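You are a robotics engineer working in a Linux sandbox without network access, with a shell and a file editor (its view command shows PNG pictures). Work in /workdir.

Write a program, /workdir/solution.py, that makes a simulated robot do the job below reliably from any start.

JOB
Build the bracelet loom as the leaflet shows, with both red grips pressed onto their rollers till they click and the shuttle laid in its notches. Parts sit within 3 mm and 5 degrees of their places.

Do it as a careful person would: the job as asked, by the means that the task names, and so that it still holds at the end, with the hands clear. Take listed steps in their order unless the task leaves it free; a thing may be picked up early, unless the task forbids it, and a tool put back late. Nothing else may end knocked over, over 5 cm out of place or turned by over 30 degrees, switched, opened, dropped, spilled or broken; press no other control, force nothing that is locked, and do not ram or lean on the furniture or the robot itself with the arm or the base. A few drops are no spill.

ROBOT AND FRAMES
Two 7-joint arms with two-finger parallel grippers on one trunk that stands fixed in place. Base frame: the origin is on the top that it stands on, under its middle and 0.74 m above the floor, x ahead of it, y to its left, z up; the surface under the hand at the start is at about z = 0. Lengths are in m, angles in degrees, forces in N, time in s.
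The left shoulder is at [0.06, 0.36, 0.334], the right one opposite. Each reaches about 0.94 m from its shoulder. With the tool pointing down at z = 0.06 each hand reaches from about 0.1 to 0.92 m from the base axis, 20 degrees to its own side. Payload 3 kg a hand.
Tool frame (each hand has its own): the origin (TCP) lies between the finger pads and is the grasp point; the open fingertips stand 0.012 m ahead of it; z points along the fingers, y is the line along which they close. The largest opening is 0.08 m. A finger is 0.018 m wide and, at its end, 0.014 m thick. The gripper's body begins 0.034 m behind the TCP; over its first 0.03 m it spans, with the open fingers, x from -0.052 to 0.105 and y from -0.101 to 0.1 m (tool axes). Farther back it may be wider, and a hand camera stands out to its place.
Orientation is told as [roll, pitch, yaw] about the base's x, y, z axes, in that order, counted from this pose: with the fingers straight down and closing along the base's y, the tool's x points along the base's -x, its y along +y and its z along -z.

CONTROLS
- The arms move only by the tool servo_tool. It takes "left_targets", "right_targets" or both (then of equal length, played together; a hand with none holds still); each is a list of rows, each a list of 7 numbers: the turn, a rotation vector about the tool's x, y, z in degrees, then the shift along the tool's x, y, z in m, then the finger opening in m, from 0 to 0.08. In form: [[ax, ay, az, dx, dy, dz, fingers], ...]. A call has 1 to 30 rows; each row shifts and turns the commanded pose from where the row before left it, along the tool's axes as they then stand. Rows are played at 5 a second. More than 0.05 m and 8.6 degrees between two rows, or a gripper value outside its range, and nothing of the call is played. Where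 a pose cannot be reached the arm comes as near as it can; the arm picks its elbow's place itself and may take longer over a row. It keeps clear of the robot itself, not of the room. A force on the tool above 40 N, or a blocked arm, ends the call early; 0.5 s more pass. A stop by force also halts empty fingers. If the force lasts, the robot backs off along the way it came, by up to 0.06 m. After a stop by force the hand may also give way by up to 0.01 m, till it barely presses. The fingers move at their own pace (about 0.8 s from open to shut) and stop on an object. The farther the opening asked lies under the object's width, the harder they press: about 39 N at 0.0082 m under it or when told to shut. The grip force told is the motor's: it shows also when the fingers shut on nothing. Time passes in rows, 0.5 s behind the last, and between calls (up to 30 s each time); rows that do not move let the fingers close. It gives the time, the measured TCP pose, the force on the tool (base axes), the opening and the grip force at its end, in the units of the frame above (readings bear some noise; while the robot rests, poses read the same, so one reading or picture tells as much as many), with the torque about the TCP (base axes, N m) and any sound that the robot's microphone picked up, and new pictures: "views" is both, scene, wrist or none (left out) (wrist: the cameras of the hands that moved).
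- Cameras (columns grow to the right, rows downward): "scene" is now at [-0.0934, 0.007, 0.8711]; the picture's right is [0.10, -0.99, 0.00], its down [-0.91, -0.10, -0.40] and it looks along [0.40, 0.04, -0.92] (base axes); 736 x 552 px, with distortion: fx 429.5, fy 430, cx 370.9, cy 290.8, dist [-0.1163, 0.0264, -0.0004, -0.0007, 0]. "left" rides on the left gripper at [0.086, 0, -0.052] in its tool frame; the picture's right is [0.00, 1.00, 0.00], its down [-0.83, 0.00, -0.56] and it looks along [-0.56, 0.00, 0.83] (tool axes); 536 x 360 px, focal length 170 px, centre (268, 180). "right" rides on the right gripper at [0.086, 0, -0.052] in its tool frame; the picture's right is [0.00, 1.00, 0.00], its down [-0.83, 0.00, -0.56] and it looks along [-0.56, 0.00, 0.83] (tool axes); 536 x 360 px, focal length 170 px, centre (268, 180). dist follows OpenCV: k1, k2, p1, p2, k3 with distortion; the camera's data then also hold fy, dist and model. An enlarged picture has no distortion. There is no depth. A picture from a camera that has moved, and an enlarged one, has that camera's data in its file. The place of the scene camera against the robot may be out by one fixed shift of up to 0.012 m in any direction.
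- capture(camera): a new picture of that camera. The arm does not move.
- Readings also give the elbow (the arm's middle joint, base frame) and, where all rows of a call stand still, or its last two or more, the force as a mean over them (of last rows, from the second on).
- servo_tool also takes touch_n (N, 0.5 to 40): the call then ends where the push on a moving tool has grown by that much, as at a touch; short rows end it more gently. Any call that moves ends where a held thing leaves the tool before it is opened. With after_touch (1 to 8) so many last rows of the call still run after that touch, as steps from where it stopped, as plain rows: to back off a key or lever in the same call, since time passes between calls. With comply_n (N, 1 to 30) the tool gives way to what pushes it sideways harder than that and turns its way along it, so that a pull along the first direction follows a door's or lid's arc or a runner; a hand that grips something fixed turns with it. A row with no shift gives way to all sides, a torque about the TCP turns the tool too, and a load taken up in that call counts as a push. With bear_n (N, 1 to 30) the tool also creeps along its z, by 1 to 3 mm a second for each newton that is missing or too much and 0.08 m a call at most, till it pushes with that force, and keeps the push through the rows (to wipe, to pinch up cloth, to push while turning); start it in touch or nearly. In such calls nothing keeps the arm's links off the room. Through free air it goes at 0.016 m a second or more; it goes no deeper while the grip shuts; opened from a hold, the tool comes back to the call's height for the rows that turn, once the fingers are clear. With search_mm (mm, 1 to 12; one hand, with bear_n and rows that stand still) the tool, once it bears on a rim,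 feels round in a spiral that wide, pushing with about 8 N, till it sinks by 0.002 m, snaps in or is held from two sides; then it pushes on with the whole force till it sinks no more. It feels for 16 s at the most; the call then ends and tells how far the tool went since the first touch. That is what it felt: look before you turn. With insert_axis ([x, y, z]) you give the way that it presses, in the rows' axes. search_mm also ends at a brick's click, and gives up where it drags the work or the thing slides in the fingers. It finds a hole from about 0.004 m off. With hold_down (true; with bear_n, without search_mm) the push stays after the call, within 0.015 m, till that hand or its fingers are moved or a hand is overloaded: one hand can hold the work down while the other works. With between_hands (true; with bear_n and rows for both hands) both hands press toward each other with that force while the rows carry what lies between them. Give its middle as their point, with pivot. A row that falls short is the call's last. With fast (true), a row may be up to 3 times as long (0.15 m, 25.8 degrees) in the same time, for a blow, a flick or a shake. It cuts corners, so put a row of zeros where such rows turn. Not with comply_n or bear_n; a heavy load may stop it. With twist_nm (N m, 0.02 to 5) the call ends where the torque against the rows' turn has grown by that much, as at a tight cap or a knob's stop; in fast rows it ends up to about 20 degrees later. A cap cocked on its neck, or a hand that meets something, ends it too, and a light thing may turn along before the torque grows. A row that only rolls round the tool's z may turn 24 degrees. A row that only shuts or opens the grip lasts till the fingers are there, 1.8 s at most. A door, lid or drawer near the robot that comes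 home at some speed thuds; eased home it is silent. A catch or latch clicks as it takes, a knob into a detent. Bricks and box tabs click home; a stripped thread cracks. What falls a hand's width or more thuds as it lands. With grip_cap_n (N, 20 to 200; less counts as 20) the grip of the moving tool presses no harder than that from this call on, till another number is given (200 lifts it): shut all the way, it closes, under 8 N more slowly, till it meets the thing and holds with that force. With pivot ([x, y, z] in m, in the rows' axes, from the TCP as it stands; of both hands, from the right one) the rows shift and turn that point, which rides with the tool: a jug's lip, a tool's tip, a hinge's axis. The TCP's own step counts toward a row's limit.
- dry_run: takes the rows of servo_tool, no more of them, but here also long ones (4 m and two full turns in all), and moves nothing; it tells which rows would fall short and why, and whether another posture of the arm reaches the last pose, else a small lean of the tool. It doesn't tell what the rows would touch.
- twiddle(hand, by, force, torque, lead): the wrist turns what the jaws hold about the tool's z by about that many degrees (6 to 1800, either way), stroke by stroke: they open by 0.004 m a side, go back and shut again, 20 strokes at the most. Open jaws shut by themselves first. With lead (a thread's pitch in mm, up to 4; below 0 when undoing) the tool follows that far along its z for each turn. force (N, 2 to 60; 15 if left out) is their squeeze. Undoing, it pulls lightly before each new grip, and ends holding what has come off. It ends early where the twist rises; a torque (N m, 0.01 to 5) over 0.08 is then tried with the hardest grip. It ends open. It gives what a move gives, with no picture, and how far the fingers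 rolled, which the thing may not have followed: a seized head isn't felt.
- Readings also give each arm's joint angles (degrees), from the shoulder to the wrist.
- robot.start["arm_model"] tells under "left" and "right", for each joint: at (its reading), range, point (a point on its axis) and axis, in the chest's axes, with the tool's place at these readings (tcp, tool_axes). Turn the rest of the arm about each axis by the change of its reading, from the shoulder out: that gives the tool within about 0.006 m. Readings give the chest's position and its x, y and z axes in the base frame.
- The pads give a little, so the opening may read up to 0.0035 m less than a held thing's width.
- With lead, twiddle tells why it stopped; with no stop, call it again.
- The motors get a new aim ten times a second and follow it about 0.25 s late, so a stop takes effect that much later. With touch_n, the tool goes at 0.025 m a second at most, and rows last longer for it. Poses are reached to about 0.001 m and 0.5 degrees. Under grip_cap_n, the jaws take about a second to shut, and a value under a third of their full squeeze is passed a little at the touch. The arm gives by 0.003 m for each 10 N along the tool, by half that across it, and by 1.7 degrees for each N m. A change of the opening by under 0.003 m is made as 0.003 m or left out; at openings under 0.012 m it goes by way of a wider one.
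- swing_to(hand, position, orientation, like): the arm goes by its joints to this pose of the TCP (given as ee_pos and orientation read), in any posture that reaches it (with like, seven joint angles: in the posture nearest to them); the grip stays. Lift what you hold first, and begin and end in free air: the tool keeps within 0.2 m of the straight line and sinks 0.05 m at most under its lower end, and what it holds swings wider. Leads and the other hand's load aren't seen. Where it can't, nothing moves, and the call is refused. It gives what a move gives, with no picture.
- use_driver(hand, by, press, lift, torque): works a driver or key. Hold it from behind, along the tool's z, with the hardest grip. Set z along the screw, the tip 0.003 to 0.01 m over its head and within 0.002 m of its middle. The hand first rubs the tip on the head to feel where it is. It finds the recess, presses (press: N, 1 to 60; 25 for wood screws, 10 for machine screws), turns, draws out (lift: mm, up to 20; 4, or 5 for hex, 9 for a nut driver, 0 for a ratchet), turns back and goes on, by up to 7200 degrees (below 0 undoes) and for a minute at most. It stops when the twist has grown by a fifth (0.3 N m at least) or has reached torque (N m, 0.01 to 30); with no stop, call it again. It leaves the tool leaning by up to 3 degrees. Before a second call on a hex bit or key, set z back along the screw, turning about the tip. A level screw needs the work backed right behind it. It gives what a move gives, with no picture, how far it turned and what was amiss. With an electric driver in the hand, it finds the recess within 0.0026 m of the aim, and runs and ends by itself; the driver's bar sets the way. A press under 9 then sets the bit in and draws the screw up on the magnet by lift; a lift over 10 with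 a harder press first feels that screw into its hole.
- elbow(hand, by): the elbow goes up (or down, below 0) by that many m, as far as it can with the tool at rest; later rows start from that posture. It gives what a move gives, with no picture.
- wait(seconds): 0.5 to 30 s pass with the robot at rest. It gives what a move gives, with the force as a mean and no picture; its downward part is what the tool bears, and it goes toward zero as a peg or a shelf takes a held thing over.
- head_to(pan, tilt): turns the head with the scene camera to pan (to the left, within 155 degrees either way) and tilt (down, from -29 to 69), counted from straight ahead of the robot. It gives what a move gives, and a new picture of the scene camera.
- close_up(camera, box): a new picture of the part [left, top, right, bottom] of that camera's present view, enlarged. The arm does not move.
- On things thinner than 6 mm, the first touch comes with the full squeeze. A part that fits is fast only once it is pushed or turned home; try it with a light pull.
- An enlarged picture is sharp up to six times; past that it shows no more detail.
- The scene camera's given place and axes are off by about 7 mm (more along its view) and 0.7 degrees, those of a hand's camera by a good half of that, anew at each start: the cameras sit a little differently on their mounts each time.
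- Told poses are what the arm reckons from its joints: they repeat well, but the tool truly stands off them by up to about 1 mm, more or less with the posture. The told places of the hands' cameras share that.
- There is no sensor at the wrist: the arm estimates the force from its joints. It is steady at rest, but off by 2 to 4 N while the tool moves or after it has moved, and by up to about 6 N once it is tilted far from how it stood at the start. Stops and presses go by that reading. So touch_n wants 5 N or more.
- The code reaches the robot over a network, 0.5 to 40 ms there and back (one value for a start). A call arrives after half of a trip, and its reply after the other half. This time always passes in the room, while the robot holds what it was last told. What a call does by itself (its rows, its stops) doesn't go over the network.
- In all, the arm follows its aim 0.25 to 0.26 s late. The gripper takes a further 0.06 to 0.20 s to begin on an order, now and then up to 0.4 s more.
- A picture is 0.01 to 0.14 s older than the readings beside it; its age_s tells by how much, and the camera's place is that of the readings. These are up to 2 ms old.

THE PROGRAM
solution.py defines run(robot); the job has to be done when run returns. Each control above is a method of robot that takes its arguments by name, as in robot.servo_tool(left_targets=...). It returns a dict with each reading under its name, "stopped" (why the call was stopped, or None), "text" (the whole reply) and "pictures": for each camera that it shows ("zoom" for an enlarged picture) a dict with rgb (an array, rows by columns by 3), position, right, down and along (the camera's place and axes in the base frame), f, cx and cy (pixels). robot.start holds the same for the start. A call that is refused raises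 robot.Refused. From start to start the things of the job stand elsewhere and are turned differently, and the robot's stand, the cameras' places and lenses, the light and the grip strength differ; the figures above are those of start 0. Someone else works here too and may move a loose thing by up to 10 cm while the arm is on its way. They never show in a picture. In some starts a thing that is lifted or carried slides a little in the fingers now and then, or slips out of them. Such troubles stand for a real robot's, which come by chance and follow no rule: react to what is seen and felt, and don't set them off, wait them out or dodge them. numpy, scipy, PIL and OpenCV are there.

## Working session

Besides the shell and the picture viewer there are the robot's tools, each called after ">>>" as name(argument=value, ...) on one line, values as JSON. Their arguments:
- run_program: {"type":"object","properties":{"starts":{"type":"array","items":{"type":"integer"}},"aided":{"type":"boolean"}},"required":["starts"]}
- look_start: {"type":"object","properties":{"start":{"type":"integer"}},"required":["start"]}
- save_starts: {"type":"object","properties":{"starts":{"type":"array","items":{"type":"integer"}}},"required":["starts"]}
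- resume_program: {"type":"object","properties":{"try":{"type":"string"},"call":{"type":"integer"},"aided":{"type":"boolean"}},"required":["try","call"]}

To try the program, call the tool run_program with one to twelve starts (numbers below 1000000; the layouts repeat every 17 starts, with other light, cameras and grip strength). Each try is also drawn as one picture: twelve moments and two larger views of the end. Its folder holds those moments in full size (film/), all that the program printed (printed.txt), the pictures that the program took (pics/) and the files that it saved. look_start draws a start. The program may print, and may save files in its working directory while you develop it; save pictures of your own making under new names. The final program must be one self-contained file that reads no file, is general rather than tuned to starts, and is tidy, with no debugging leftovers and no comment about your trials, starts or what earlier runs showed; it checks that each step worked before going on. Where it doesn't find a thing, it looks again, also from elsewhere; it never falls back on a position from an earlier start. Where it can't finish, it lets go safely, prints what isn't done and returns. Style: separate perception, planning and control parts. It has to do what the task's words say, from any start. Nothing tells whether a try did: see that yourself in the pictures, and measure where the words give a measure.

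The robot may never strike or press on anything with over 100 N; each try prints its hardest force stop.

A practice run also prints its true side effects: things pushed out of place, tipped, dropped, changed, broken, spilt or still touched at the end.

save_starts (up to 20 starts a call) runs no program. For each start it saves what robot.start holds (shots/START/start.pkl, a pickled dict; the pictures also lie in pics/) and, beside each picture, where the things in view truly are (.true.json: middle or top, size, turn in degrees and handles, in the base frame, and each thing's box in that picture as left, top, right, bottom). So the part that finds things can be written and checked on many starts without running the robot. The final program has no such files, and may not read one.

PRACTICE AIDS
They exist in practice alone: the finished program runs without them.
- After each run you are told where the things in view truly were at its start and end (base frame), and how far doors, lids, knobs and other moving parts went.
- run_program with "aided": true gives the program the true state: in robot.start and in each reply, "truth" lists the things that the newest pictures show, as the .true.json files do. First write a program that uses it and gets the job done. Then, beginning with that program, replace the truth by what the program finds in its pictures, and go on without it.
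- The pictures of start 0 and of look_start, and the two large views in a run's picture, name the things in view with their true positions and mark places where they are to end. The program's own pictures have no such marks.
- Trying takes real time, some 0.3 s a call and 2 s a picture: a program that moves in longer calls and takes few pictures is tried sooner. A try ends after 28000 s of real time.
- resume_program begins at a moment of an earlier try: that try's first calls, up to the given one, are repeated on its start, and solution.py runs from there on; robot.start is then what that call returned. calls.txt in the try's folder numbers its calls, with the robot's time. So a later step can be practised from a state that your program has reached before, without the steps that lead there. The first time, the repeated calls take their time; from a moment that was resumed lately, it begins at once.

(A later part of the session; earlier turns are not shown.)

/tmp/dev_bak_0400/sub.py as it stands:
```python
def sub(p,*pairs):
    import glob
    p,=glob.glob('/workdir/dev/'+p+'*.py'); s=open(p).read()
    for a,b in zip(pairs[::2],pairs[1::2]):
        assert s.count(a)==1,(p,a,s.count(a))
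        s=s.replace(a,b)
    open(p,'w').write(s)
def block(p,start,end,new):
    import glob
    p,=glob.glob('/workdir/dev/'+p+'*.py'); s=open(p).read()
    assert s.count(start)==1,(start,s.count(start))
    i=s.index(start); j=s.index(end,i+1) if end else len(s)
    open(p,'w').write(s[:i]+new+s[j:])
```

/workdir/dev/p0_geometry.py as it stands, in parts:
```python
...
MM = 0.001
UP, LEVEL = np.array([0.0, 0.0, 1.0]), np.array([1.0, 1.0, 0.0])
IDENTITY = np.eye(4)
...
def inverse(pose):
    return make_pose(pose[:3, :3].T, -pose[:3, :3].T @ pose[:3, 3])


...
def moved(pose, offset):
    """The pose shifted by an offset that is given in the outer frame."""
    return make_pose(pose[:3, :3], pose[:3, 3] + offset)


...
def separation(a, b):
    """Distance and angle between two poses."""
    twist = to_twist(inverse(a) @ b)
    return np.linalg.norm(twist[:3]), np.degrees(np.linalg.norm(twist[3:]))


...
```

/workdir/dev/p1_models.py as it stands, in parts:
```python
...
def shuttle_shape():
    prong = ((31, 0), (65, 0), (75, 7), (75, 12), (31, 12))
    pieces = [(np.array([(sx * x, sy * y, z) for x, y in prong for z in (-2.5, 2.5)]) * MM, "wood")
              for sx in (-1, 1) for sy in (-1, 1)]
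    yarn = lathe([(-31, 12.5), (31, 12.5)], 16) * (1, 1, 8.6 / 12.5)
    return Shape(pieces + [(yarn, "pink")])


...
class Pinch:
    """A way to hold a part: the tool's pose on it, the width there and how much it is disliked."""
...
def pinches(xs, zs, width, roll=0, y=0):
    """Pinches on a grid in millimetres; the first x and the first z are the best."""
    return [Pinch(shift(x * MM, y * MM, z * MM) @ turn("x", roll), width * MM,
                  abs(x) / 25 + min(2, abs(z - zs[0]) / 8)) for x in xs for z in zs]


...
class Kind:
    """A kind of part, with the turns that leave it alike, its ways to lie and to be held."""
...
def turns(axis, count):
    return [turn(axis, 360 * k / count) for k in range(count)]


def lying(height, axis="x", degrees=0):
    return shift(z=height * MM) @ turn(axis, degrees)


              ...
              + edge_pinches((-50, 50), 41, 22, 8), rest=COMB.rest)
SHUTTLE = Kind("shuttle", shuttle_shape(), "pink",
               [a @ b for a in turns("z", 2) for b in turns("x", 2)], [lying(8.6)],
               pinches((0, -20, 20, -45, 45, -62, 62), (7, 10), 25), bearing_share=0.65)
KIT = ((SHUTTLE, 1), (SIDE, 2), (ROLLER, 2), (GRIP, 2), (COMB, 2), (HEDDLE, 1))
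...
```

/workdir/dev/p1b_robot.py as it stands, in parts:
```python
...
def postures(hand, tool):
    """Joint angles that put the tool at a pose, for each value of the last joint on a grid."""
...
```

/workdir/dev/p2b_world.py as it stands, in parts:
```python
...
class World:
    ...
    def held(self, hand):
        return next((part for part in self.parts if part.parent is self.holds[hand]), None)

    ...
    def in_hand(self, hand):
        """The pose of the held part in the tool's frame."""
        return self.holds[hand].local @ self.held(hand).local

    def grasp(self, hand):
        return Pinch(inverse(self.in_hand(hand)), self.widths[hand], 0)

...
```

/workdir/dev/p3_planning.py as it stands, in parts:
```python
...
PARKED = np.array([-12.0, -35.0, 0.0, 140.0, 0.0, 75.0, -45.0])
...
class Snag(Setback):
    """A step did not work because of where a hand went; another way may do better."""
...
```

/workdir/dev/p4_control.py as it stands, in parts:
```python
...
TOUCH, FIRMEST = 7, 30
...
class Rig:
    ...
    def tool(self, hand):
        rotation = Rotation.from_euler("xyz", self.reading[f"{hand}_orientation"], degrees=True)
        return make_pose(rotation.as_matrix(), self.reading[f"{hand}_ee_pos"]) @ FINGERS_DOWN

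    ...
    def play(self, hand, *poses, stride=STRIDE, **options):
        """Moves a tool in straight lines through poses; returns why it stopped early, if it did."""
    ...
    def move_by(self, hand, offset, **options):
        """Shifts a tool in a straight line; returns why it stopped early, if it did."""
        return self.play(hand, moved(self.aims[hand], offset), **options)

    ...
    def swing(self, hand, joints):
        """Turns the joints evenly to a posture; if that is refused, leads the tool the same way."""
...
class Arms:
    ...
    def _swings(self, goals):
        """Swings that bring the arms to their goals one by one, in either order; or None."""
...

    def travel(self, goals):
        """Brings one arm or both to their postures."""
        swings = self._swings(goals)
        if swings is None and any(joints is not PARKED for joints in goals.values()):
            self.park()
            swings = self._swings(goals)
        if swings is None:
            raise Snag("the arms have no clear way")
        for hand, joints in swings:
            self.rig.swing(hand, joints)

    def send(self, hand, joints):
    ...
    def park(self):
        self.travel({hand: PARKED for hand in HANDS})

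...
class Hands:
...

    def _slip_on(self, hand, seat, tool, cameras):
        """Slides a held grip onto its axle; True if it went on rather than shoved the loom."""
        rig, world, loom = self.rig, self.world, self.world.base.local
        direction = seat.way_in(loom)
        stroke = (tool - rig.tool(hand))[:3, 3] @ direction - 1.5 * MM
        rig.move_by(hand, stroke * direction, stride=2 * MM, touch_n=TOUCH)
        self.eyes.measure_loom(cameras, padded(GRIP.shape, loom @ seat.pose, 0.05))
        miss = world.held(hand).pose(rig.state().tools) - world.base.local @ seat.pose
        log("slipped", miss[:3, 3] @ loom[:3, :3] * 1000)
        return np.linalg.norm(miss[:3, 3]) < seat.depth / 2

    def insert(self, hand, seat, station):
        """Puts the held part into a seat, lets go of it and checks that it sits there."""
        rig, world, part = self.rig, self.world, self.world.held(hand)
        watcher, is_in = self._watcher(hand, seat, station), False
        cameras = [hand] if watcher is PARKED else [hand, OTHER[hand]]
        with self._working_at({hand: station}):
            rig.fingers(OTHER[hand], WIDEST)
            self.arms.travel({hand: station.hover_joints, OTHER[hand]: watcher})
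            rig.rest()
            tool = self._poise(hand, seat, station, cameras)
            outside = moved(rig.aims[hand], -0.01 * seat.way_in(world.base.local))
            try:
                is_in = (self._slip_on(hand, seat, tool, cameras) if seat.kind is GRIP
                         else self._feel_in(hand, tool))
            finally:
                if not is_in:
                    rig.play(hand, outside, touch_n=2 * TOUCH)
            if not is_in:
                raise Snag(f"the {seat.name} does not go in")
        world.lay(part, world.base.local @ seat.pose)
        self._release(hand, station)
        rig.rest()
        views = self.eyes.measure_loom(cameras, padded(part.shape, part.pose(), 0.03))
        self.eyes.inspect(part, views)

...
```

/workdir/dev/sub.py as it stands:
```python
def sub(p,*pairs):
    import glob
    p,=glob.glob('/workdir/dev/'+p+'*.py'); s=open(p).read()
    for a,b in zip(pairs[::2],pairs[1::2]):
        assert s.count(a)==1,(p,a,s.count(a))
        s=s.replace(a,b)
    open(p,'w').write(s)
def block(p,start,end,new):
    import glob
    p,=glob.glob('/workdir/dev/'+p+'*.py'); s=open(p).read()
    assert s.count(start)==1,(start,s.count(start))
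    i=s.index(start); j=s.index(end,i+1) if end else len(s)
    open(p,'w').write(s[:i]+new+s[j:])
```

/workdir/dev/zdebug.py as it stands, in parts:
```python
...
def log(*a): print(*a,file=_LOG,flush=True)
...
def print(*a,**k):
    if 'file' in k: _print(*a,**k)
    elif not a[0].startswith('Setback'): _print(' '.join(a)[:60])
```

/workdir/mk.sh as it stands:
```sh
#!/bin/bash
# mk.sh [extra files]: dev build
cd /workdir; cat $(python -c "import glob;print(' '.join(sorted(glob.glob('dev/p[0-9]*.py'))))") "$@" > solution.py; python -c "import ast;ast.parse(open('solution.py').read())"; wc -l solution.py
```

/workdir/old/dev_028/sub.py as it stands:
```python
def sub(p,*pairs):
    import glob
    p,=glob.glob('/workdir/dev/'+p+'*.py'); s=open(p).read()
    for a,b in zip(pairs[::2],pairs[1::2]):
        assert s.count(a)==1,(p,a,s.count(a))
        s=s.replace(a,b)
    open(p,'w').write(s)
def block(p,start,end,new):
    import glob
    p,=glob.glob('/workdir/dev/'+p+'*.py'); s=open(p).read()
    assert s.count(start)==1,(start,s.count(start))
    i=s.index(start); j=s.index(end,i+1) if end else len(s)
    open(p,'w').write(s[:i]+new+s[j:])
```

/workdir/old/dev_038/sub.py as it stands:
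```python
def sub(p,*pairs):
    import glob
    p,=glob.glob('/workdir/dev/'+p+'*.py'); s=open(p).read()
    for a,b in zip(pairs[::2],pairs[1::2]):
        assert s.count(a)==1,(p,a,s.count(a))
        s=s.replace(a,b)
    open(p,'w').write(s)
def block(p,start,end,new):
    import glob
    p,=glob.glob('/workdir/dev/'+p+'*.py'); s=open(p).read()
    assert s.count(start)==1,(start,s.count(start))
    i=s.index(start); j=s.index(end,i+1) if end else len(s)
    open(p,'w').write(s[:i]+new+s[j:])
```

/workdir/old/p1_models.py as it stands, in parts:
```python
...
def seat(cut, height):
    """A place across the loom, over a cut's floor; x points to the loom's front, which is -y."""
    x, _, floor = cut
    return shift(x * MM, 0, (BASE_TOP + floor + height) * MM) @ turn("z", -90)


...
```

```bash
cd /workdir && cat > /tmp/e.py <<'E'
exec(open('dev/sub.py').read())
sub('p4','''    def travel(self, goals):
        """Brings one arm or both to their postures."""
        swings = self._swings(goals)
        if swings is None and any(joints is not PARKED for joints in goals.values()):
            self.park()
            swings = self._swings(goals)
        if swings is None:
            raise Snag("the arms have no clear way")
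        for hand, joints in swings:
            self.rig.swing(hand, joints)
''','''    def _try_travel(self, goals):
        """Swings toward the goals; False if an arm is out of its planned posture at a stopover."""
        swings = self._swings(goals)
        if swings is None and any(joints is not PARKED for joints in goals.values()):
            self.park()
            swings = self._swings(goals)
        if swings is None:
            raise Snag("the arms have no clear way")
        for hand, joints in swings:
            self.rig.swing(hand, joints)
            if joints is not goals[hand] and np.abs(self.rig.joints(hand) - joints).max() > 10:
                log("OFF POSTURE", hand, (self.rig.joints(hand) - joints).round())
                return False
        return True

    def travel(self, goals):
        """Brings one arm or both to their postures."""
        if not any(self._try_travel(goals) for _ in range(4)):
            raise Snag("the arms do not keep to their way")
''')
sub('p4','''    def _slip_on(self, hand, seat, tool, cameras):''','''    def _centre(self, hand, tool, along):
        """Takes back how far a held part has drifted in a direction in which its seat is open."""
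        rig = self.rig
        drift = (rig.tool(hand) - tool)[:3, 3] @ along
        if abs(drift) > 1.2 * MM:
            log("CENTRE", round(drift * 1000, 1))
            eased = moved(rig.aims[hand], 2 * MM * UP)
            rig.play(hand, eased, moved(eased, -drift * along), stride=MM, touch_n=TOUCH)
            rig.move_by(hand, -5 * MM * UP, stride=MM, touch_n=TOUCH)

    def _slip_on(self, hand, seat, tool, cameras):''',
'''                raise Snag(f"the {seat.name} does not go in")
''','''                raise Snag(f"the {seat.name} does not go in")
        if seat.kind is SHUTTLE:
            self._centre(hand, tool, (world.base.local @ seat.pose)[:3, 0])
''')
sub('p1_','''SHUTTLE = Kind("shuttle", shuttle_shape(), "pink",
               [a @ b for a in turns("z", 2) for b in turns("x", 2)], [lying(8.6)],
               pinches((0, -20, 20, -45, 45, -62, 62), (7, 10), 25), bearing_share=0.65)''',
'''# The shuttle's width is given as it is when squeezed, so that the fingers open little at its seat.
SHUTTLE = Kind("shuttle", shuttle_shape(), "pink",
               [a @ b for a in turns("z", 2) for b in turns("x", 2)], [lying(8.6)],
               pinches((0, -20, 20), (7.5, 10), 22) + pinches((-45, 45, -62, 62), (7, 10), 22),
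               bearing_share=0.65)''')
E
python /tmp/e.py; grep -n -E "=====|site|SETBACK|scene loom" runs/041_start106/log.txt | cut -c1-150 | head -60; grep -n -E "=====|site|SETBACK|HUNT|awkward" runs/041_start108/log.txt | cut -c1-190 | head -40
```

```text
5:SETBACK forced 
6:SETBACK forced 
7:SETBACK forced 
83:scene loom [0.97] [ 0.09  0.22  0.05  0.55 -0.26  0.05]
86:site 32.9 [37.68 18.56  0.    0.    0.   23.  ]
87:site 36.6 [-37.68 -18.56   0.     0.     0.    23.  ]
93:===== clear grip left True
125:scene loom [0.96] [-0.16  0.04  0.32 -0.03  0.03 -0.  ]
134:===== back side left 0.3 lean 0
186:scene loom [0.96] [ 0.36 -0.83  0.07  0.    0.02 -0.18]
190:===== front side left 0.9 lean 15
240:scene loom [0.84] [ 0.82 -0.52 -0.51  0.06 -0.05 -0.19]
244:===== slide
265:scene loom [0.35, 0.84, 0.81] [-7.24  0.07 -0.44 -0.01 -0.03 -6.52]
269:===== slide
285:scene loom [0.81] [-3.28 -0.47 -0.7  -0.02  0.   -3.7 ]
289:===== slide
305:scene loom [0.8] [-2.51 -0.1  -0.34 -0.   -0.03 -2.42]
309:===== right roller right 1.0 lean 0
362:scene loom [0.79] [ 0.1  -0.45 -0.35  0.01 -0.03  0.05]
366:===== left roller right 11.3 lean 15
397:scene loom [0.81] [ 0.11  0.03 -0.74  0.01 -0.01  0.  ]
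401:===== left roller left 3.9 lean 15
456:scene loom [0.81] [ 0.13 -0.14 -0.39  0.   -0.02 -0.05]
460:===== right grip right 9.0 lean 35
516:scene loom [0.78] [ 0.17 -3.75  0.1  -0.01 -0.02  0.04]
520:===== squeeze right grip 1.0
563:scene loom [0.85] [ 0.26 -0.94 -0.51  0.   -0.01  0.11]
567:===== left grip left 15.8 lean 55
598:scene loom [0.83] [ 0.1  -0.   -0.47  0.    0.    0.  ]
602:===== left grip left 6.8 lean 15
659:scene loom [0.79] [ 0.18  0.25 -0.11 -0.03  0.01  0.21]
663:===== squeeze left grip 3.3
700:scene loom [0.79] [-0.15 -1.51  0.1  -0.04  0.04  0.16]
704:===== left comb left 2.4 lean 0
726:SETBACK the right hand was stopped: out of reach 
732:scene loom [0.78] [ 0.15 -0.05  0.19 -0.01  0.01 -0.  ]
771:scene loom [0.8] [ 0.11  0.11  0.41 -0.06  0.   -0.12]
775:===== left comb left 3.6 lean 0
795:SETBACK the right hand was stopped: out of reach 
801:scene loom [0.8] [-0.11 -0.01  0.35 -0.01  0.01 -0.01]
841:scene loom [0.83] [-0.1  -0.15  0.2  -0.06  0.03 -0.16]
845:===== heddle left 1.1 lean 15
900:scene loom [0.85] [-0.22 -0.22  0.5  -0.05 -0.02 -0.17]
904:===== shuttle right 2.9 lean 0
959:scene loom [0.84] [ 0.06 -0.24  0.56 -0.03 -0.05 -0.08]
5:SETBACK forced 
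84:site 16.6 [ 40.44 -11.32   0.     0.     0.     0.  ]
85:site 14.5 [-40.44  11.32   0.     0.     0.   -23.  ]
87:awkward shuttle 15 15
88:awkward roller 1.5 1.5
89:awkward roller 0.5 0.5
90:awkward grip 0.7 0.7
91:awkward grip 0.7 0.7
92:===== front side left 0.2 lean 0
146:===== back side left 1.3 lean 15
199:===== slide
218:===== right roller right 0.8 lean 0
273:===== left roller right 2.3 lean 15
327:===== left grip left 6.7 lean 45
387:===== squeeze left grip 0.8
430:===== right grip right 7.0 lean 35
436:SETBACK the grip is not where it was 
456:HUNTED grip 4 0.81 [ 245.17 -121.94    7.    -11.34   89.48   11.34] [ 0.232 -0.123  0.03 ] TRUEMISS [-0.2 -0.1  0.5] z0.011 tilt0
458:===== right grip right 6.7 lean 45
523:===== squeeze right grip 1.7
566:===== left comb right 2.1 lean 0
621:===== right comb left 2.1 lean 0
676:===== heddle left 0.4 lean 0
732:===== drag shuttle right 1.4 [ 92. -40.   0.]
761:HUNTED shuttle 4 0.78 [ 249.89  193.29    8.6    -0.     -0.   -113.41] [0.239 0.185 0.03 ] TRUEMISS [ 0.1 -1.3  0.4] z0.009 tilt0
763:===== shuttle right 1.6 lean 0
```

```bash
cd /workdir && sed -n 560,730p dev/p3*.py
```

```text
            routes.append(meeting and Route(hold, cost + meeting.cost, handover=meeting))
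            if len(routes) >= (5 if any(routes) else 15):
                break
    return cheapest(routes)


def plan_route(rooms, holds, seat, loom):
    """The easiest way to a seat for a part that can be held in these ways; or None."""
    kind, goal, entry = seat.kind, loom @ seat.pose, seat.entry(loom)
    route = plan_carry(rooms, kind, holds, goal, entry)
    if holds and (not route or route.cost > REGRASP_COST + 4):
        regrasp = plan_handover if kind.rest else plan_staging
        route = cheapest([route, regrasp(rooms, kind, holds, all_holds(rooms, kind, goal, entry))])
    return route and replace(route, seat=seat)


def pushing_tools(point, direction):
    """Costs and poses of a tool whose shut fingertips can push a point in a level direction."""
    tips = np.vstack([apply(pose, shape.pieces[0]) for shape, pose in finger_solids(IDENTITY, 0)])
    backs, asides, rolls = (5, 15, 30, 45), range(-40, 41, 20), range(0, 360, 90)
    for back, aside, roll in itertools.product(backs, asides, rolls):
        tool = (turn("z", heading(direction)) @ turn("x", aside) @ turn("y", -back) @ FINGERS_DOWN
                @ turn("z", roll))
        corners = apply(tool, tips)
        foremost = corners[corners @ direction > (corners @ direction).max() - MM]
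        cost = abs(back - 20) / 30 + (aside / 35) ** 2 + roll % 180 / 90
        yield cost, moved(tool, point - foremost.mean(axis=0))


@dataclass
class Squeeze:
    """For each hand the station just off an end of a roller and the direction of its push."""
    stations: dict
    directions: dict
    cost: float


def mutual_gap(left, right):
    """The clearance of the arms, with shut fingers, at and above two stations."""
    least = AMPLE
    for joints, other in itertools.product(*((s.joints, s.hover_joints) for s in (left, right))):
        least = min(least, Room("left", [], other, 0).arm_gap(joints, 0)) if least > 0 else least
    return least


def plan_squeeze(rooms, grip, seat):
    """The easiest way to push a grip toward its seat and the axle's far tip against it, or None."""
    def pushes(hand, end, direction):
        for cost, tool in pushing_tools(end - STAND_OFF * direction, direction):
            easiest = discomfort(postures(hand, tool)).min(initial=IMPOSSIBLE)
            yield cost + easiest + rooms[hand].wariness(tool), tool

    ends = [apply(grip, (GRIP.shape.low[0] - MM, 0, 0)),
            apply(seat @ inverse(GRIP_ON_ROLLER), (AXLE_TAIL * MM, 0, 0))]
    along, pairs, best = unit(ends[1] - ends[0]), [], None
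    for hands in (HANDS, HANDS[::-1]):
        directions = dict(zip(hands, (along, -along)))
        options = [pushes(hand, end, directions[hand]) for hand, end in zip(hands, ends)]
        pairs += [(a[0] + b[0], dict(zip(hands, (a[1], b[1]))), directions)
                  for a, b in itertools.product(*options) if a[0] + b[0] < IMPOSSIBLE]
    for cost, tools, directions in sorted(pairs, key=lambda pair: pair[0]):
        if best and cost >= best.cost:
            break
        left, right = (rooms[hand].station(tools[hand], None) for hand in HANDS)
        clearance = left and right and mutual_gap(left, right)
        if clearance and clearance > 6 * MM:
            cost += 4 * ramp(clearance, AMPLE, 6 * MM) ** 2
            best = cheapest([best, Squeeze({"left": left, "right": right}, directions, cost)])
    return best


def loom_solids(loom, seats):
    return [(BASE.shape, loom), *((seat.kind.shape, loom @ seat.pose) for seat in seats)]


def building_cost(things, loom, seats, limit):
    """How hard it is to fill some seats of a loom at a pose; counted up to a limit."""
    cost = 0.0
    for seat in sorted(seats, key=lambda seat: (loom @ seat.pose)[0, 3]):
        before, pose = loom_solids(loom, seats_before(seat)), loom @ seat.pose
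        rooms = rooms_among(things + before)
        plans = [cheapest(all_holds(rooms, seat.kind, pose, seat.entry(loom), slack=0))]
        if seat.kind is GRIP and plans[0]:
            rooms = rooms_among([*things, *before, (GRIP.shape, pose)])
            plans.append(plan_squeeze(rooms, pose, pose))
        cost += sum((plan.cost if plan else DEAD_END_COST) ** 2 / 2 for plan in plans)
        if cost > limit:
            break
    return cost


def taking_cost(things, kind, pose):
    """How hard it may be to take a part whose place is only known to a few millimetres."""
    rooms, poses = rooms_among(things), [moved(pose, 4 * MM * way[:3, 0]) for way in turns("z", 3)]
    holds = [cheapest(all_holds(rooms, kind, nearby, slack=0)) for nearby in poses]
    return max(hold.cost if hold else DEAD_END_COST for hold in holds)


def in_the_way(solids, start, end, shape=BASE.shape):
    """True if something stands where a shape would slide from one pose to another."""
    first, *later = ((shape, between(start, end, share)) for share in np.linspace(0, 1, 6))
    return any(gap(later, [solid]) < min(0.01, gap([first], [solid]) - MM) for solid in solids)


def bearing_tools(kind, pose):
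    """Costs and poses of a tool whose shut fingertips are just above a part."""
    shape, shares = kind.shape, (0, -0.35, 0.35, -0.65, 0.65, -0.85, 0.85)
    part, half_length = Obstacles([(shape, pose)]), (shape.high - shape.middle) * (1, 0, 0)
    for share, yaw, tilt in itertools.product(shares, turns("z", 12), (0, -25, 25, 55)):
        place = apply(pose, shape.middle + share * half_length)
        tool = shift(*place) @ yaw @ FINGERS_DOWN @ turn("y", tilt) @ shift(z=-FINGER.high[2])
        while part.gap(gripper_solids(tool, 0), 2 * MM) < 2 * MM:
            tool = moved(tool, 2 * MM * UP)
        yield 3 * abs(abs(share) - kind.bearing_share) + abs(tilt) / 25, tool


@dataclass
class Drag:
    """A level stroke over which shut fingertips draw a part along, and the station at its end."""
    hand: str
    station: Station
    stroke: np.ndarray
    cost: float


def plan_drag(rooms, kind, pose, lengths):
    """How to draw a part that cannot be gripped to where it can; or None."""
    things, strokes, start = rooms["left"].things, [], moved(pose, 3 * MM * UP)
    for way, length in itertools.product(turns("z", 12), lengths):
        stroke = length * (levelled(pose) @ way)[:3, 0]
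        if not in_the_way(things, start, moved(start, stroke), kind.shape):
            end, flat = moved(pose, stroke), nearest_lie(kind, moved(pose, stroke))
            end = flat if gap([(kind.shape, flat)], things) > 0 else end
            detour = length + np.linalg.norm(end[:2, 3] - CLEARING) * 1.5
            strokes.append((taking_cost(things, kind, end) + 10 * detour, stroke))
    tools = sorted(bearing_tools(kind, pose), key=lambda option: option[0])
    for _, stroke in sorted(strokes, key=lambda option: option[0]):
        best = None
        for (cost, tool), room in itertools.product(tools, rooms.values()):
            if (not best or cost < best.cost) and room.station(tool, None):
                station = room.station(moved(tool, stroke), None, -stroke)
                drag = station and Drag(room.hand, station, stroke, cost + station.cost)
                best = cheapest([best, drag])
        if best:
            return best
    return None


@dataclass
class Site:
    """Which way round the loom is built on its base, and where it should stand for the rollers."""
    start: np.ndarray
    end: np.ndarray
    cost: float


def plan_site(things, small_parts, start, seats):
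    """The best site for filling some seats; the base is only slid where the arms need room."""
    directions = heading(CLEARING - start[:2, 3]) + np.array([0, -30, 30, -60, 60])
    best = Site(start, start, building_cost(things, start, seats, np.inf))
    for length, direction, yaw in itertools.product(SLIDE_COSTS, directions, (0, -23, 23)):
        end = moved(start @ turn("z", yaw), length * turn("z", direction)[:3, 0])
        cost = SLIDE_COSTS[length]
        if cost + 1 < best.cost and not in_the_way([*things, (TRUNK, IDENTITY)], start, end):
            cost += abs(yaw) / 20 + 3 * sum(in_the_way([part], start, end) for part in small_parts)
            cost += building_cost(things, end, seats, best.cost - cost)
            best = cheapest([best, Site(start, end, cost)])
    return best
```

```bash
cd /workdir && sed -n 240,308p runs/041_start106/log.txt | grep -v " view \| wait" | cut -c1-190; sed -n 704,735p runs/041_start106/log.txt | grep -v " view \| wait" | cut -c1-420 | tail -14
```

```text
scene loom [0.84] [ 0.82 -0.52 -0.51  0.06 -0.05 -0.19]
scene seats 0.9 0.95
CHECKPOINT 178 cpu 156
===== slide
  #179 t267.1 swing_to left 0  [0.2991, 0.0087, 0.2246] [-1.7, 6.0, -144.6] F [-0.6, 1.9, 0.2] M [-0.01, -0.12, -0.02] g 0.0338 dq1  
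  #180 t268.5 swing_to left 0  [0.2063, -0.0939, 0.1281] [-0.3, 0.2, -172.7] F [-0.8, 1.9, 1.8] M [-0.03, -0.27, -0.09] g 0.0338 dq1  
loom 0.95 base [ 0.62  0.16 -0.67  0.02  0.06  0.12] play [0. 0. 0. 0. 0. 0.]
  #183 t270.7 servo_tool left 2  [0.2071, -0.0935, 0.0975] [-0.2, 0.1, -172.5] F [-0.4, 1.3, 0.9] M [-0.03, -0.11, 0.06] g 0.0338   
  #184 t272.8 servo_tool left 2 {'touch_n': 7} [0.2071, -0.0934, 0.0573] [-0.1, 0.1, -172.5] F [0.4, 0.9, 1.5] M [0.05, 0.0, 0.05] g 0.0338   
  #185 t273.9 servo_tool left 3  [0.2072, -0.0932, 0.0574] [-0.1, 0.1, -172.5] F [0.4, 0.9, 1.4] M [0.05, 0.0, 0.04] g 0.0338   
  #186 t275.3 servo_tool left 2  [0.2072, -0.0932, 0.0573] [-0.1, 0.1, -172.5] F [0.2, 0.7, 1.1] M [0.06, -0.04, 0.08] g 0.0118   
  #187 t276.2 servo_tool left 2  [0.2072, -0.0932, 0.0573] [-0.1, 0.1, -172.5] F [0.2, 2.1, 3.5] M [-0.05, 0.24, 0.02] g 0.0118   
  #188 t281.7 servo_tool left 25 {'touch_n': 21} [0.2232, -0.0765, 0.0586] [0.0, -0.2, -150.6] F [-3.0, 0.3, 1.6] M [-0.29, -0.15, -0.68] g 0.0137   
  #189 t283.5 servo_tool left 5 {'touch_n': 7} [0.2232, -0.0764, 0.0572] [0.1, 0.1, -151.1] F [1.2, 1.2, 1.6] M [-0.12, -0.3, -0.55] g 0.0137  STOP stopped in row 5 (left hand): touch 
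  #190 t284.6 servo_tool left 2  [0.2239, -0.0761, 0.0573] [0.1, 0.1, -149.7] F [1.4, 2.0, 2.0] M [-0.26, 0.02, -0.06] g 0.0334   
  #191 t285.5 servo_tool left 2  [0.2239, -0.076, 0.0573] [0.1, 0.1, -149.7] F [1.3, 2.1, 2.0] M [-0.27, 0.01, -0.06] g 0.0334   
  #192 t287.1 servo_tool left 5  [0.2239, -0.0763, 0.1273] [0.1, 0.1, -149.7] F [0.5, 1.8, -0.7] M [-0.14, -0.1, -0.26] g 0.0334   
  #193 t288.5 swing_to left 0  [0.3124, 0.0181, 0.2243] [0.7, 4.7, -125.9] F [-0.8, 0.9, -0.9] M [-0.03, -0.23, -0.03] g 0.0334 dq2  
  #194 t290.6 swing_to left 0  [0.4186, 0.4362, 0.414] [-0.2, -0.1, -33.1] F [-0.5, 0.6, -0.1] M [0.04, -0.16, -0.02] g 0.0334 dq1  
scene loom [0.35, 0.84, 0.81] [-7.24  0.07 -0.44 -0.01 -0.03 -6.52]
scene seats 0.92 0.93
CHECKPOINT 199 cpu 159
===== slide
  #200 t295.4 swing_to left 0  [0.3097, 0.0171, 0.2252] [0.1, 4.7, -132.4] F [0.2, 1.3, 1.4] M [-0.05, -0.02, -0.1] g 0.0334 dq1  
  #201 t296.8 swing_to left 0  [0.2213, -0.0783, 0.1274] [0.0, 0.0, -157.6] F [-0.5, 1.2, 1.1] M [-0.13, 0.01, 0.03] g 0.0334 dq1  
loom 0.94 base [ 0.14  0.44 -0.37  0.   -0.    0.07] play [0. 0. 0. 0. 0. 0.]
  #204 t298.9 servo_tool left 2  [0.2211, -0.0773, 0.098] [-0.1, 0.0, -157.6] F [-1.4, 1.8, 2.9] M [-0.01, -0.47, 0.19] g 0.0334   
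  #205 t301.1 servo_tool left 2 {'touch_n': 7} [0.2215, -0.0775, 0.0579] [0.0, 0.0, -157.6] F [0.2, 2.8, 1.1] M [-0.2, -0.02, 0.05] g 0.0334   
  #206 t302.2 servo_tool left 3  [0.2215, -0.0775, 0.0579] [0.0, 0.0, -157.6] F [0.2, 2.8, 1.2] M [-0.2, -0.02, 0.05] g 0.0334   
  #207 t303.5 servo_tool left 2  [0.2215, -0.0774, 0.0579] [0.0, 0.0, -157.6] F [0.2, 3.1, 1.2] M [-0.15, -0.11, 0.09] g 0.0118   
  #208 t304.4 servo_tool left 2  [0.2215, -0.0775, 0.0579] [0.0, 0.0, -157.6] F [0.2, 2.8, 1.3] M [-0.2, -0.06, 0.03] g 0.0118   
  #209 t310.0 servo_tool left 25 {'touch_n': 21} [0.2233, -0.0767, 0.0588] [0.2, 0.0, -150.4] F [-2.5, 0.9, 1.7] M [-0.08, -0.21, -0.5] g 0.0129   
  #210 t311.3 servo_tool left 4 {'touch_n': 7} [0.2231, -0.0769, 0.058] [0.2, 0.3, -150.8] F [-1.0, 1.0, 1.2] M [0.05, -0.2, -0.46] g 0.0125  STOP stopped in row 4 (left hand): touch 
  #211 t312.6 servo_tool left 2  [0.2232, -0.077, 0.058] [0.0, 0.1, -149.7] F [-1.3, 0.4, 0.7] M [-0.04, -0.31, 0.16] g 0.0338   
  #212 t314.1 servo_tool left 5  [0.224, -0.076, 0.1272] [0.0, 0.1, -149.7] F [-0.5, -0.5, 0.1] M [0.1, -0.21, -0.19] g 0.0338   
  #213 t317.1 swing_to left 0  [0.4194, 0.4362, 0.4127] [0.0, 0.0, -33.3] F [-1.1, -0.5, 0.0] M [0.01, -0.17, 0.17] g 0.0338 dq1  
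scene loom [0.81] [-3.28 -0.47 -0.7  -0.02  0.   -3.7 ]
scene seats 0.93 0.92
CHECKPOINT 215 cpu 161
===== slide
  #216 t321.2 swing_to left 0  [0.3118, 0.0168, 0.2248] [-0.2, 5.2, -129.9] F [-0.2, 0.5, 0.7] M [-0.05, -0.17, -0.09] g 0.0338 dq1  
  #217 t322.5 swing_to left 0  [0.2232, -0.0781, 0.1281] [-0.3, 0.1, -154.5] F [0.1, 2.8, 0.5] M [-0.09, -0.01, -0.11] g 0.0338 dq1  
loom 0.93 base [-0.25  0.58 -0.22 -0.   -0.   -0.15] play [0. 0. 0. 0. 0. 0.]
  #220 t324.7 servo_tool left 2  [0.2227, -0.0774, 0.0984] [-0.2, 0.0, -154.4] F [-0.2, 1.1, 1.2] M [-0.19, -0.02, 0.04] g 0.0338   
  #221 t326.8 servo_tool left 2 {'touch_n': 7} [0.223, -0.0769, 0.0577] [-0.3, 0.0, -154.3] F [-0.1, 2.7, 1.0] M [-0.12, -0.07, 0.07] g 0.0338   
  #222 t327.9 servo_tool left 3  [0.2229, -0.0769, 0.0576] [-0.2, 0.0, -154.4] F [-0.1, 2.6, 1.1] M [-0.12, -0.08, 0.07] g 0.0338   
  #223 t329.3 servo_tool left 2  [0.223, -0.0769, 0.0576] [-0.2, 0.0, -154.5] F [-0.1, 2.6, 2.2] M [-0.28, 0.1, 0.01] g 0.0118   
  #224 t330.2 servo_tool left 2  [0.223, -0.0769, 0.0576] [-0.2, 0.0, -154.6] F [0.0, 1.2, 0.8] M [-0.24, -0.12, -0.04] g 0.0118   
  #225 t335.7 servo_tool left 25 {'touch_n': 21} [0.2245, -0.0764, 0.0588] [-0.1, 0.0, -150.5] F [-3.7, -1.1, 1.2] M [0.04, -0.38, -0.35] g 0.0125   
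  #226 t337.2 servo_tool left 4 {'touch_n': 7} [0.224, -0.0766, 0.0576] [0.0, 0.5, -150.7] F [-0.1, 1.1, 2.5] M [0.01, -0.16, -0.53] g 0.0122  STOP stopped in row 4 (left hand): touch 
  #227 t338.3 servo_tool left 2  [0.2252, -0.0761, 0.0578] [0.0, -0.2, -149.7] F [0.5, 1.4, 1.9] M [-0.13, 0.01, -0.02] g 0.0342   
  #228 t339.8 servo_tool left 5  [0.2247, -0.0756, 0.1281] [0.0, -0.2, -149.7] F [1.0, 0.3, 0.6] M [0.12, 0.04, -0.12] g 0.0342   
  #229 t341.9 swing_to left 0  [0.4183, 0.4367, 0.414] [0.0, -0.3, -32.7] F [-1.2, -0.4, 0.4] M [0.14, -0.33, -0.09] g 0.0342 dq1  
scene loom [0.8] [-2.51 -0.1  -0.34 -0.   -0.03 -2.42]
scene seats 0.93 0.91
CHECKPOINT 231 cpu 163
  #533 t765.5 servo_tool left 5  [0.3305, -0.3105, 0.1143] [-0.2, -0.1, -96.4] F [0.7, 1.4, 0.1] M [-0.1, 0.0, -0.06] g 0.0053   
track comb (0.97, array([-0.28,  0.33,  0.29,  0.02, -0.08, -0.  ]))
deliver comb left (0.3, 'lean', 0, '')
  #535 t767.8 servo_tool right 2  [0.419, -0.4364, 0.4135] [0.2, 0.0, 33.2] F [-1.2, -1.3, -0.1] M [0.14, -0.1, -0.01] g 0.0802   
  #536 swing_to REFUSED swing_to was refused: it found no way there; nothing moved
  #537 t770.1 servo_tool right 21  [0.4216, -0.354, 0.3562] [10.6, -3.1, 74.1] F [-0.8, -1.5, 1.6] M [0.1, -0.09, 0.01] g 0.0802   {'right hand out of reach, approached as far as the arm can': 'row 8 (row 8: the arm would meet the other arm; short by 0.014 m and 6.0 degrees)'}
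SETBACK the right hand was stopped: out of reach 
  #539 t771.8 servo_tool left 2 {'touch_n': 14} [0.3306, -0.3106, 0.1143] [-0.2, -0.1, -96.4] F [0.7, 1.4, 0.4] M [-0.11, 0.01, -0.06] g 0.0053   {'left hand out of reach, approached as far as the arm can': 'row 1 (row 1: the arm would meet the other arm; short by 0.023 m and 0.0 degrees)'}
  #540 t773.7 swing_to left 0  [0.3486, -0.161, 0.2142] [3.3, 2.7, -85.9] F [-1.0, 1.4, 1.9] M [-0.13, -0.36, 0.05] g 0.0053 dq2  
  #541 t776.1 swing_to left 0  [0.4176, 0.4365, 0.4134] [0.1, -0.1, -33.2] F [0.1, 1.4, 0.5] M [0.1, -0.18, -0.12] g 0.0053 dq1  
  #542 t777.6 swing_to right 0  [0.4182, -0.4366, 0.4131] [0.0, -0.2, 33.0] F [-0.4, -1.2, -0.2] M [0.13, 0.07, 0.14] g 0.0802 dq1  
scene loom [0.78] [ 0.15 -0.05  0.19 -0.01  0.01 -0.  ]
scene seats 0.94 0.92 0.83 0.89 0.78 0.82
CHECKPOINT 544 cpu 225
```

```bash
cd /workdir && grep -n "FIRM_IN_HAND\|SLID_IN_HAND\|ROLLED_IN_HAND" dev/p2_*.py; grep -n "\.grasp(" dev/p*.py; cat > /tmp/e.py <<'E'
exec(open('dev/sub.py').read())
sub('p1_','(7.5, 10), 22)','(8, 10), 22)')
sub('p2b','''        return Pinch(inverse(self.in_hand(hand)), self.widths[hand], 0)''','''        """How a hand holds its part, without the fine correction from the latest pictures."""
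        return Pinch(inverse(self.held(hand).local), self.widths[hand], 0)''')
E
python /tmp/e.py; ./mk.sh dev/zdebug.py; cat brief.sh
```

```text
21:FIRM_IN_HAND, SLID_IN_HAND = (1, 0.8, 1, 0.2, 0.5, 0.3), (10, 0.8, 10, 0.3, 15, 0.4)
22:ROLLED_IN_HAND = (10, 4, 10, 15, 15, 0.4)
dev/p5_job.py:72:        holds = [Hold(hand, world.grasp(hand), None, 0)] if self.eyes.measure_hold(hand) else []
3080 solution.py
#!/bin/bash
# brief.sh runs...: one paragraph per run
for R in "$@"; do echo "## $R $(grep -oE '^  #[0-9]+ t[0-9]+' $R/log.txt | tail -1) $(grep CHECKPOINT $R/log.txt | tail -1)"; grep -E "^(=====|SETBACK|SLID|gone|EXAMINE|searched|HUNTED|TESTDROP|deliver.*(None|stage))|left the tool" $R/log.txt | grep -vE "SETBACK (test drop|.*left the tool)" | sed -E 's/===== //; s/.*(#[0-9]+) .*left the tool.*/DROP\1/; s/ lean 0//; s/ +/ /g; s/(searched [-0-9.]+).*/\1/; s/^(HUNTED [^[]*)\[[^]]*\] \[[^]]*\] (TRUEMISS )?/\1/; s/^(TESTDROP).*/\1/; s/SETBACK the/!/; s/SETBACK/!/; s/deliver [a-z]+ [a-z]+ \(([0-9.]+), .lean., None.*/handover \1/; s/deliver [a-z]+ [a-z]+ \(([0-9.]+).*stage.*/stage/; s/deliver .* None/letgo/; s/left/L/g; s/right/R/g' | cut -c1-${W:-80} | uniq -c | sed -E 's/^ +1 //; s/^ +([0-9]+) /\1x /' | tr '\n' ';'; echo; done
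```

```bash
cd /workdir && sed -n 1,75p dev/p2_*.py; grep -h "^track" runs/041*/log.txt | python -c "
import sys,re,numpy as np
d=[]
for l in sys.stdin:
    m=re.findall(r'\(([\d.]+), array\(\[([^\]]*)\]',l)
    s=[float(a) for a,b in m]; v=np.array([float(x) for x in m[0][1].split(',')])
    if s[0]>=max(s)-0.1: d.append(np.linalg.norm(v[:3]))
print(len(d),np.percentile(d,[50,90,99,100]))"
```

```text
# ======================================================================================
# Perception
# ======================================================================================

# A colour is a stroke in the plane of log(red/green) and log(blue/green), counted from the
# table's colour: its two ends and its width.
COLOURS = {
    "wood": ((0.29, -0.35), (0.47, -0.70), 0.10),
    "brown": ((0.30, -0.14), (0.60, -0.51), 0.10),
    "red": ((0.62, -0.12), (1.25, -0.26), 0.15),
    "pink": ((0.55, 0.06), (0.75, 0.17), 0.14),
    "teal": ((-0.32, -0.03), (-0.85, -0.04), 0.18),
    "white": ((0.14, -0.16), (0.24, -0.29), 0.09),
    "steel": ((0.0, 0.0), (0.2, -0.15), 0.15),
    "any": ((0.0, 0.0), (0.1, 0.0), 10.0),
}
# How far a pose may be off before a fit: along its own x, y, z in mm, then round them in degrees.
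ON_TABLE, RIGHT_ON_TABLE = (10, 10, 0.5, 0.05, 0.05, 5), (20, 20, 0.01, 0.01, 0.01, 5)
FIRM_IN_HAND, SLID_IN_HAND = (1, 0.8, 1, 0.2, 0.5, 0.3), (10, 0.8, 10, 0.3, 15, 0.4)
ROLLED_IN_HAND = (10, 4, 10, 15, 15, 0.4)
IN_SEAT, ON_AXLE = (1.5, 1, 1, 1.5, 1, 1), (4, 1, 1, 20, 1, 1)
FREE = (10, 10, 10, 10, 10, 10)
HAND_MOUNT, SCENE_MOUNT = (5, 5, 5, 0.6, 0.6, 0.6), (6, 6, 8, 0.5, 0.5, 0.5)
ARM_PLAY, CAMERA_PLAY = (0.5, 0.5, 0.5, 0.04, 0.04, 0.04), (2, 2, 2, 0.2, 0.2, 0.2)
# How far from its expected place an edge is looked for, round by round.
COARSE = (20 * MM, 12 * MM, 7 * MM)
FINE = (5 * MM, 2.5 * MM, 1.2 * MM, 0.8 * MM)
WORK_AREA = np.array([(0.0, -0.75), (0.66, 0.7)])
UNIT_BALL = unit(box((-1, 0, 1), (-1, 0, 1), (-1, 0, 1)))


def ramp(value, start, end):
    """Runs from 0 at start to 1 at end."""
    return np.clip((value - start) / (end - start), 0, 1)


def best_of(trials):
    """Of some tuples that begin with a score, the one that scores most."""
    return max(trials, key=lambda trial: trial[0])


def chroma(rgb):
    logs = np.log(rgb.astype(np.float32) + 4)
    return logs[..., ::2] - logs[..., 1:2]


def table_chroma(rgb):
    """The table is the bluest large thing in view, which gives a camera's colour cast."""
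    values = chroma(cv2.GaussianBlur(rgb, (0, 0), 2)).reshape(-1, 2)
    blueness = values[:, 1] - values[:, 0]
    low, high = np.percentile(blueness, (82, 97))
    return np.median(values[(blueness >= low) & (blueness <= high)], axis=0)


class Frame:
    """A pose relative to a parent, which is another frame, a hand's name or None."""

    def __init__(self, local, parent=None):
        self.local, self.parent = local, parent

    def expected(self):
        """The local pose that a fit keeps near to."""
        return self.local

    def pose(self, tools=None):
        if self.parent is None:
            return self.local
        outer = tools[self.parent] if self.parent in HANDS else self.parent.pose(tools)
        return outer @ self.local

    def chain(self):
        return [self] + (self.parent.chain() if isinstance(self.parent, Frame) else [])

515 [0.866891   1.80100527 3.95195754 4.69625383]
```

```bash
cd /workdir && cat > /tmp/e.py <<'E'
exec(open('dev/sub.py').read())
sub('p2b','''        """How a hand holds its part, without the fine correction from the latest pictures."""
        return Pinch(inverse(self.held(hand).local), self.widths[hand], 0)''','''        """How a hand holds its part, for planning; a slight correction is left aside."""
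        is_slight = separation(self.holds[hand].local, IDENTITY)[0] < 2.5 * MM
        in_hand = self.held(hand).local if is_slight else self.in_hand(hand)
        return Pinch(inverse(in_hand), self.widths[hand], 0)''')
E
python /tmp/e.py; ./mk.sh dev/zdebug.py
```

```text
3082 solution.py
```

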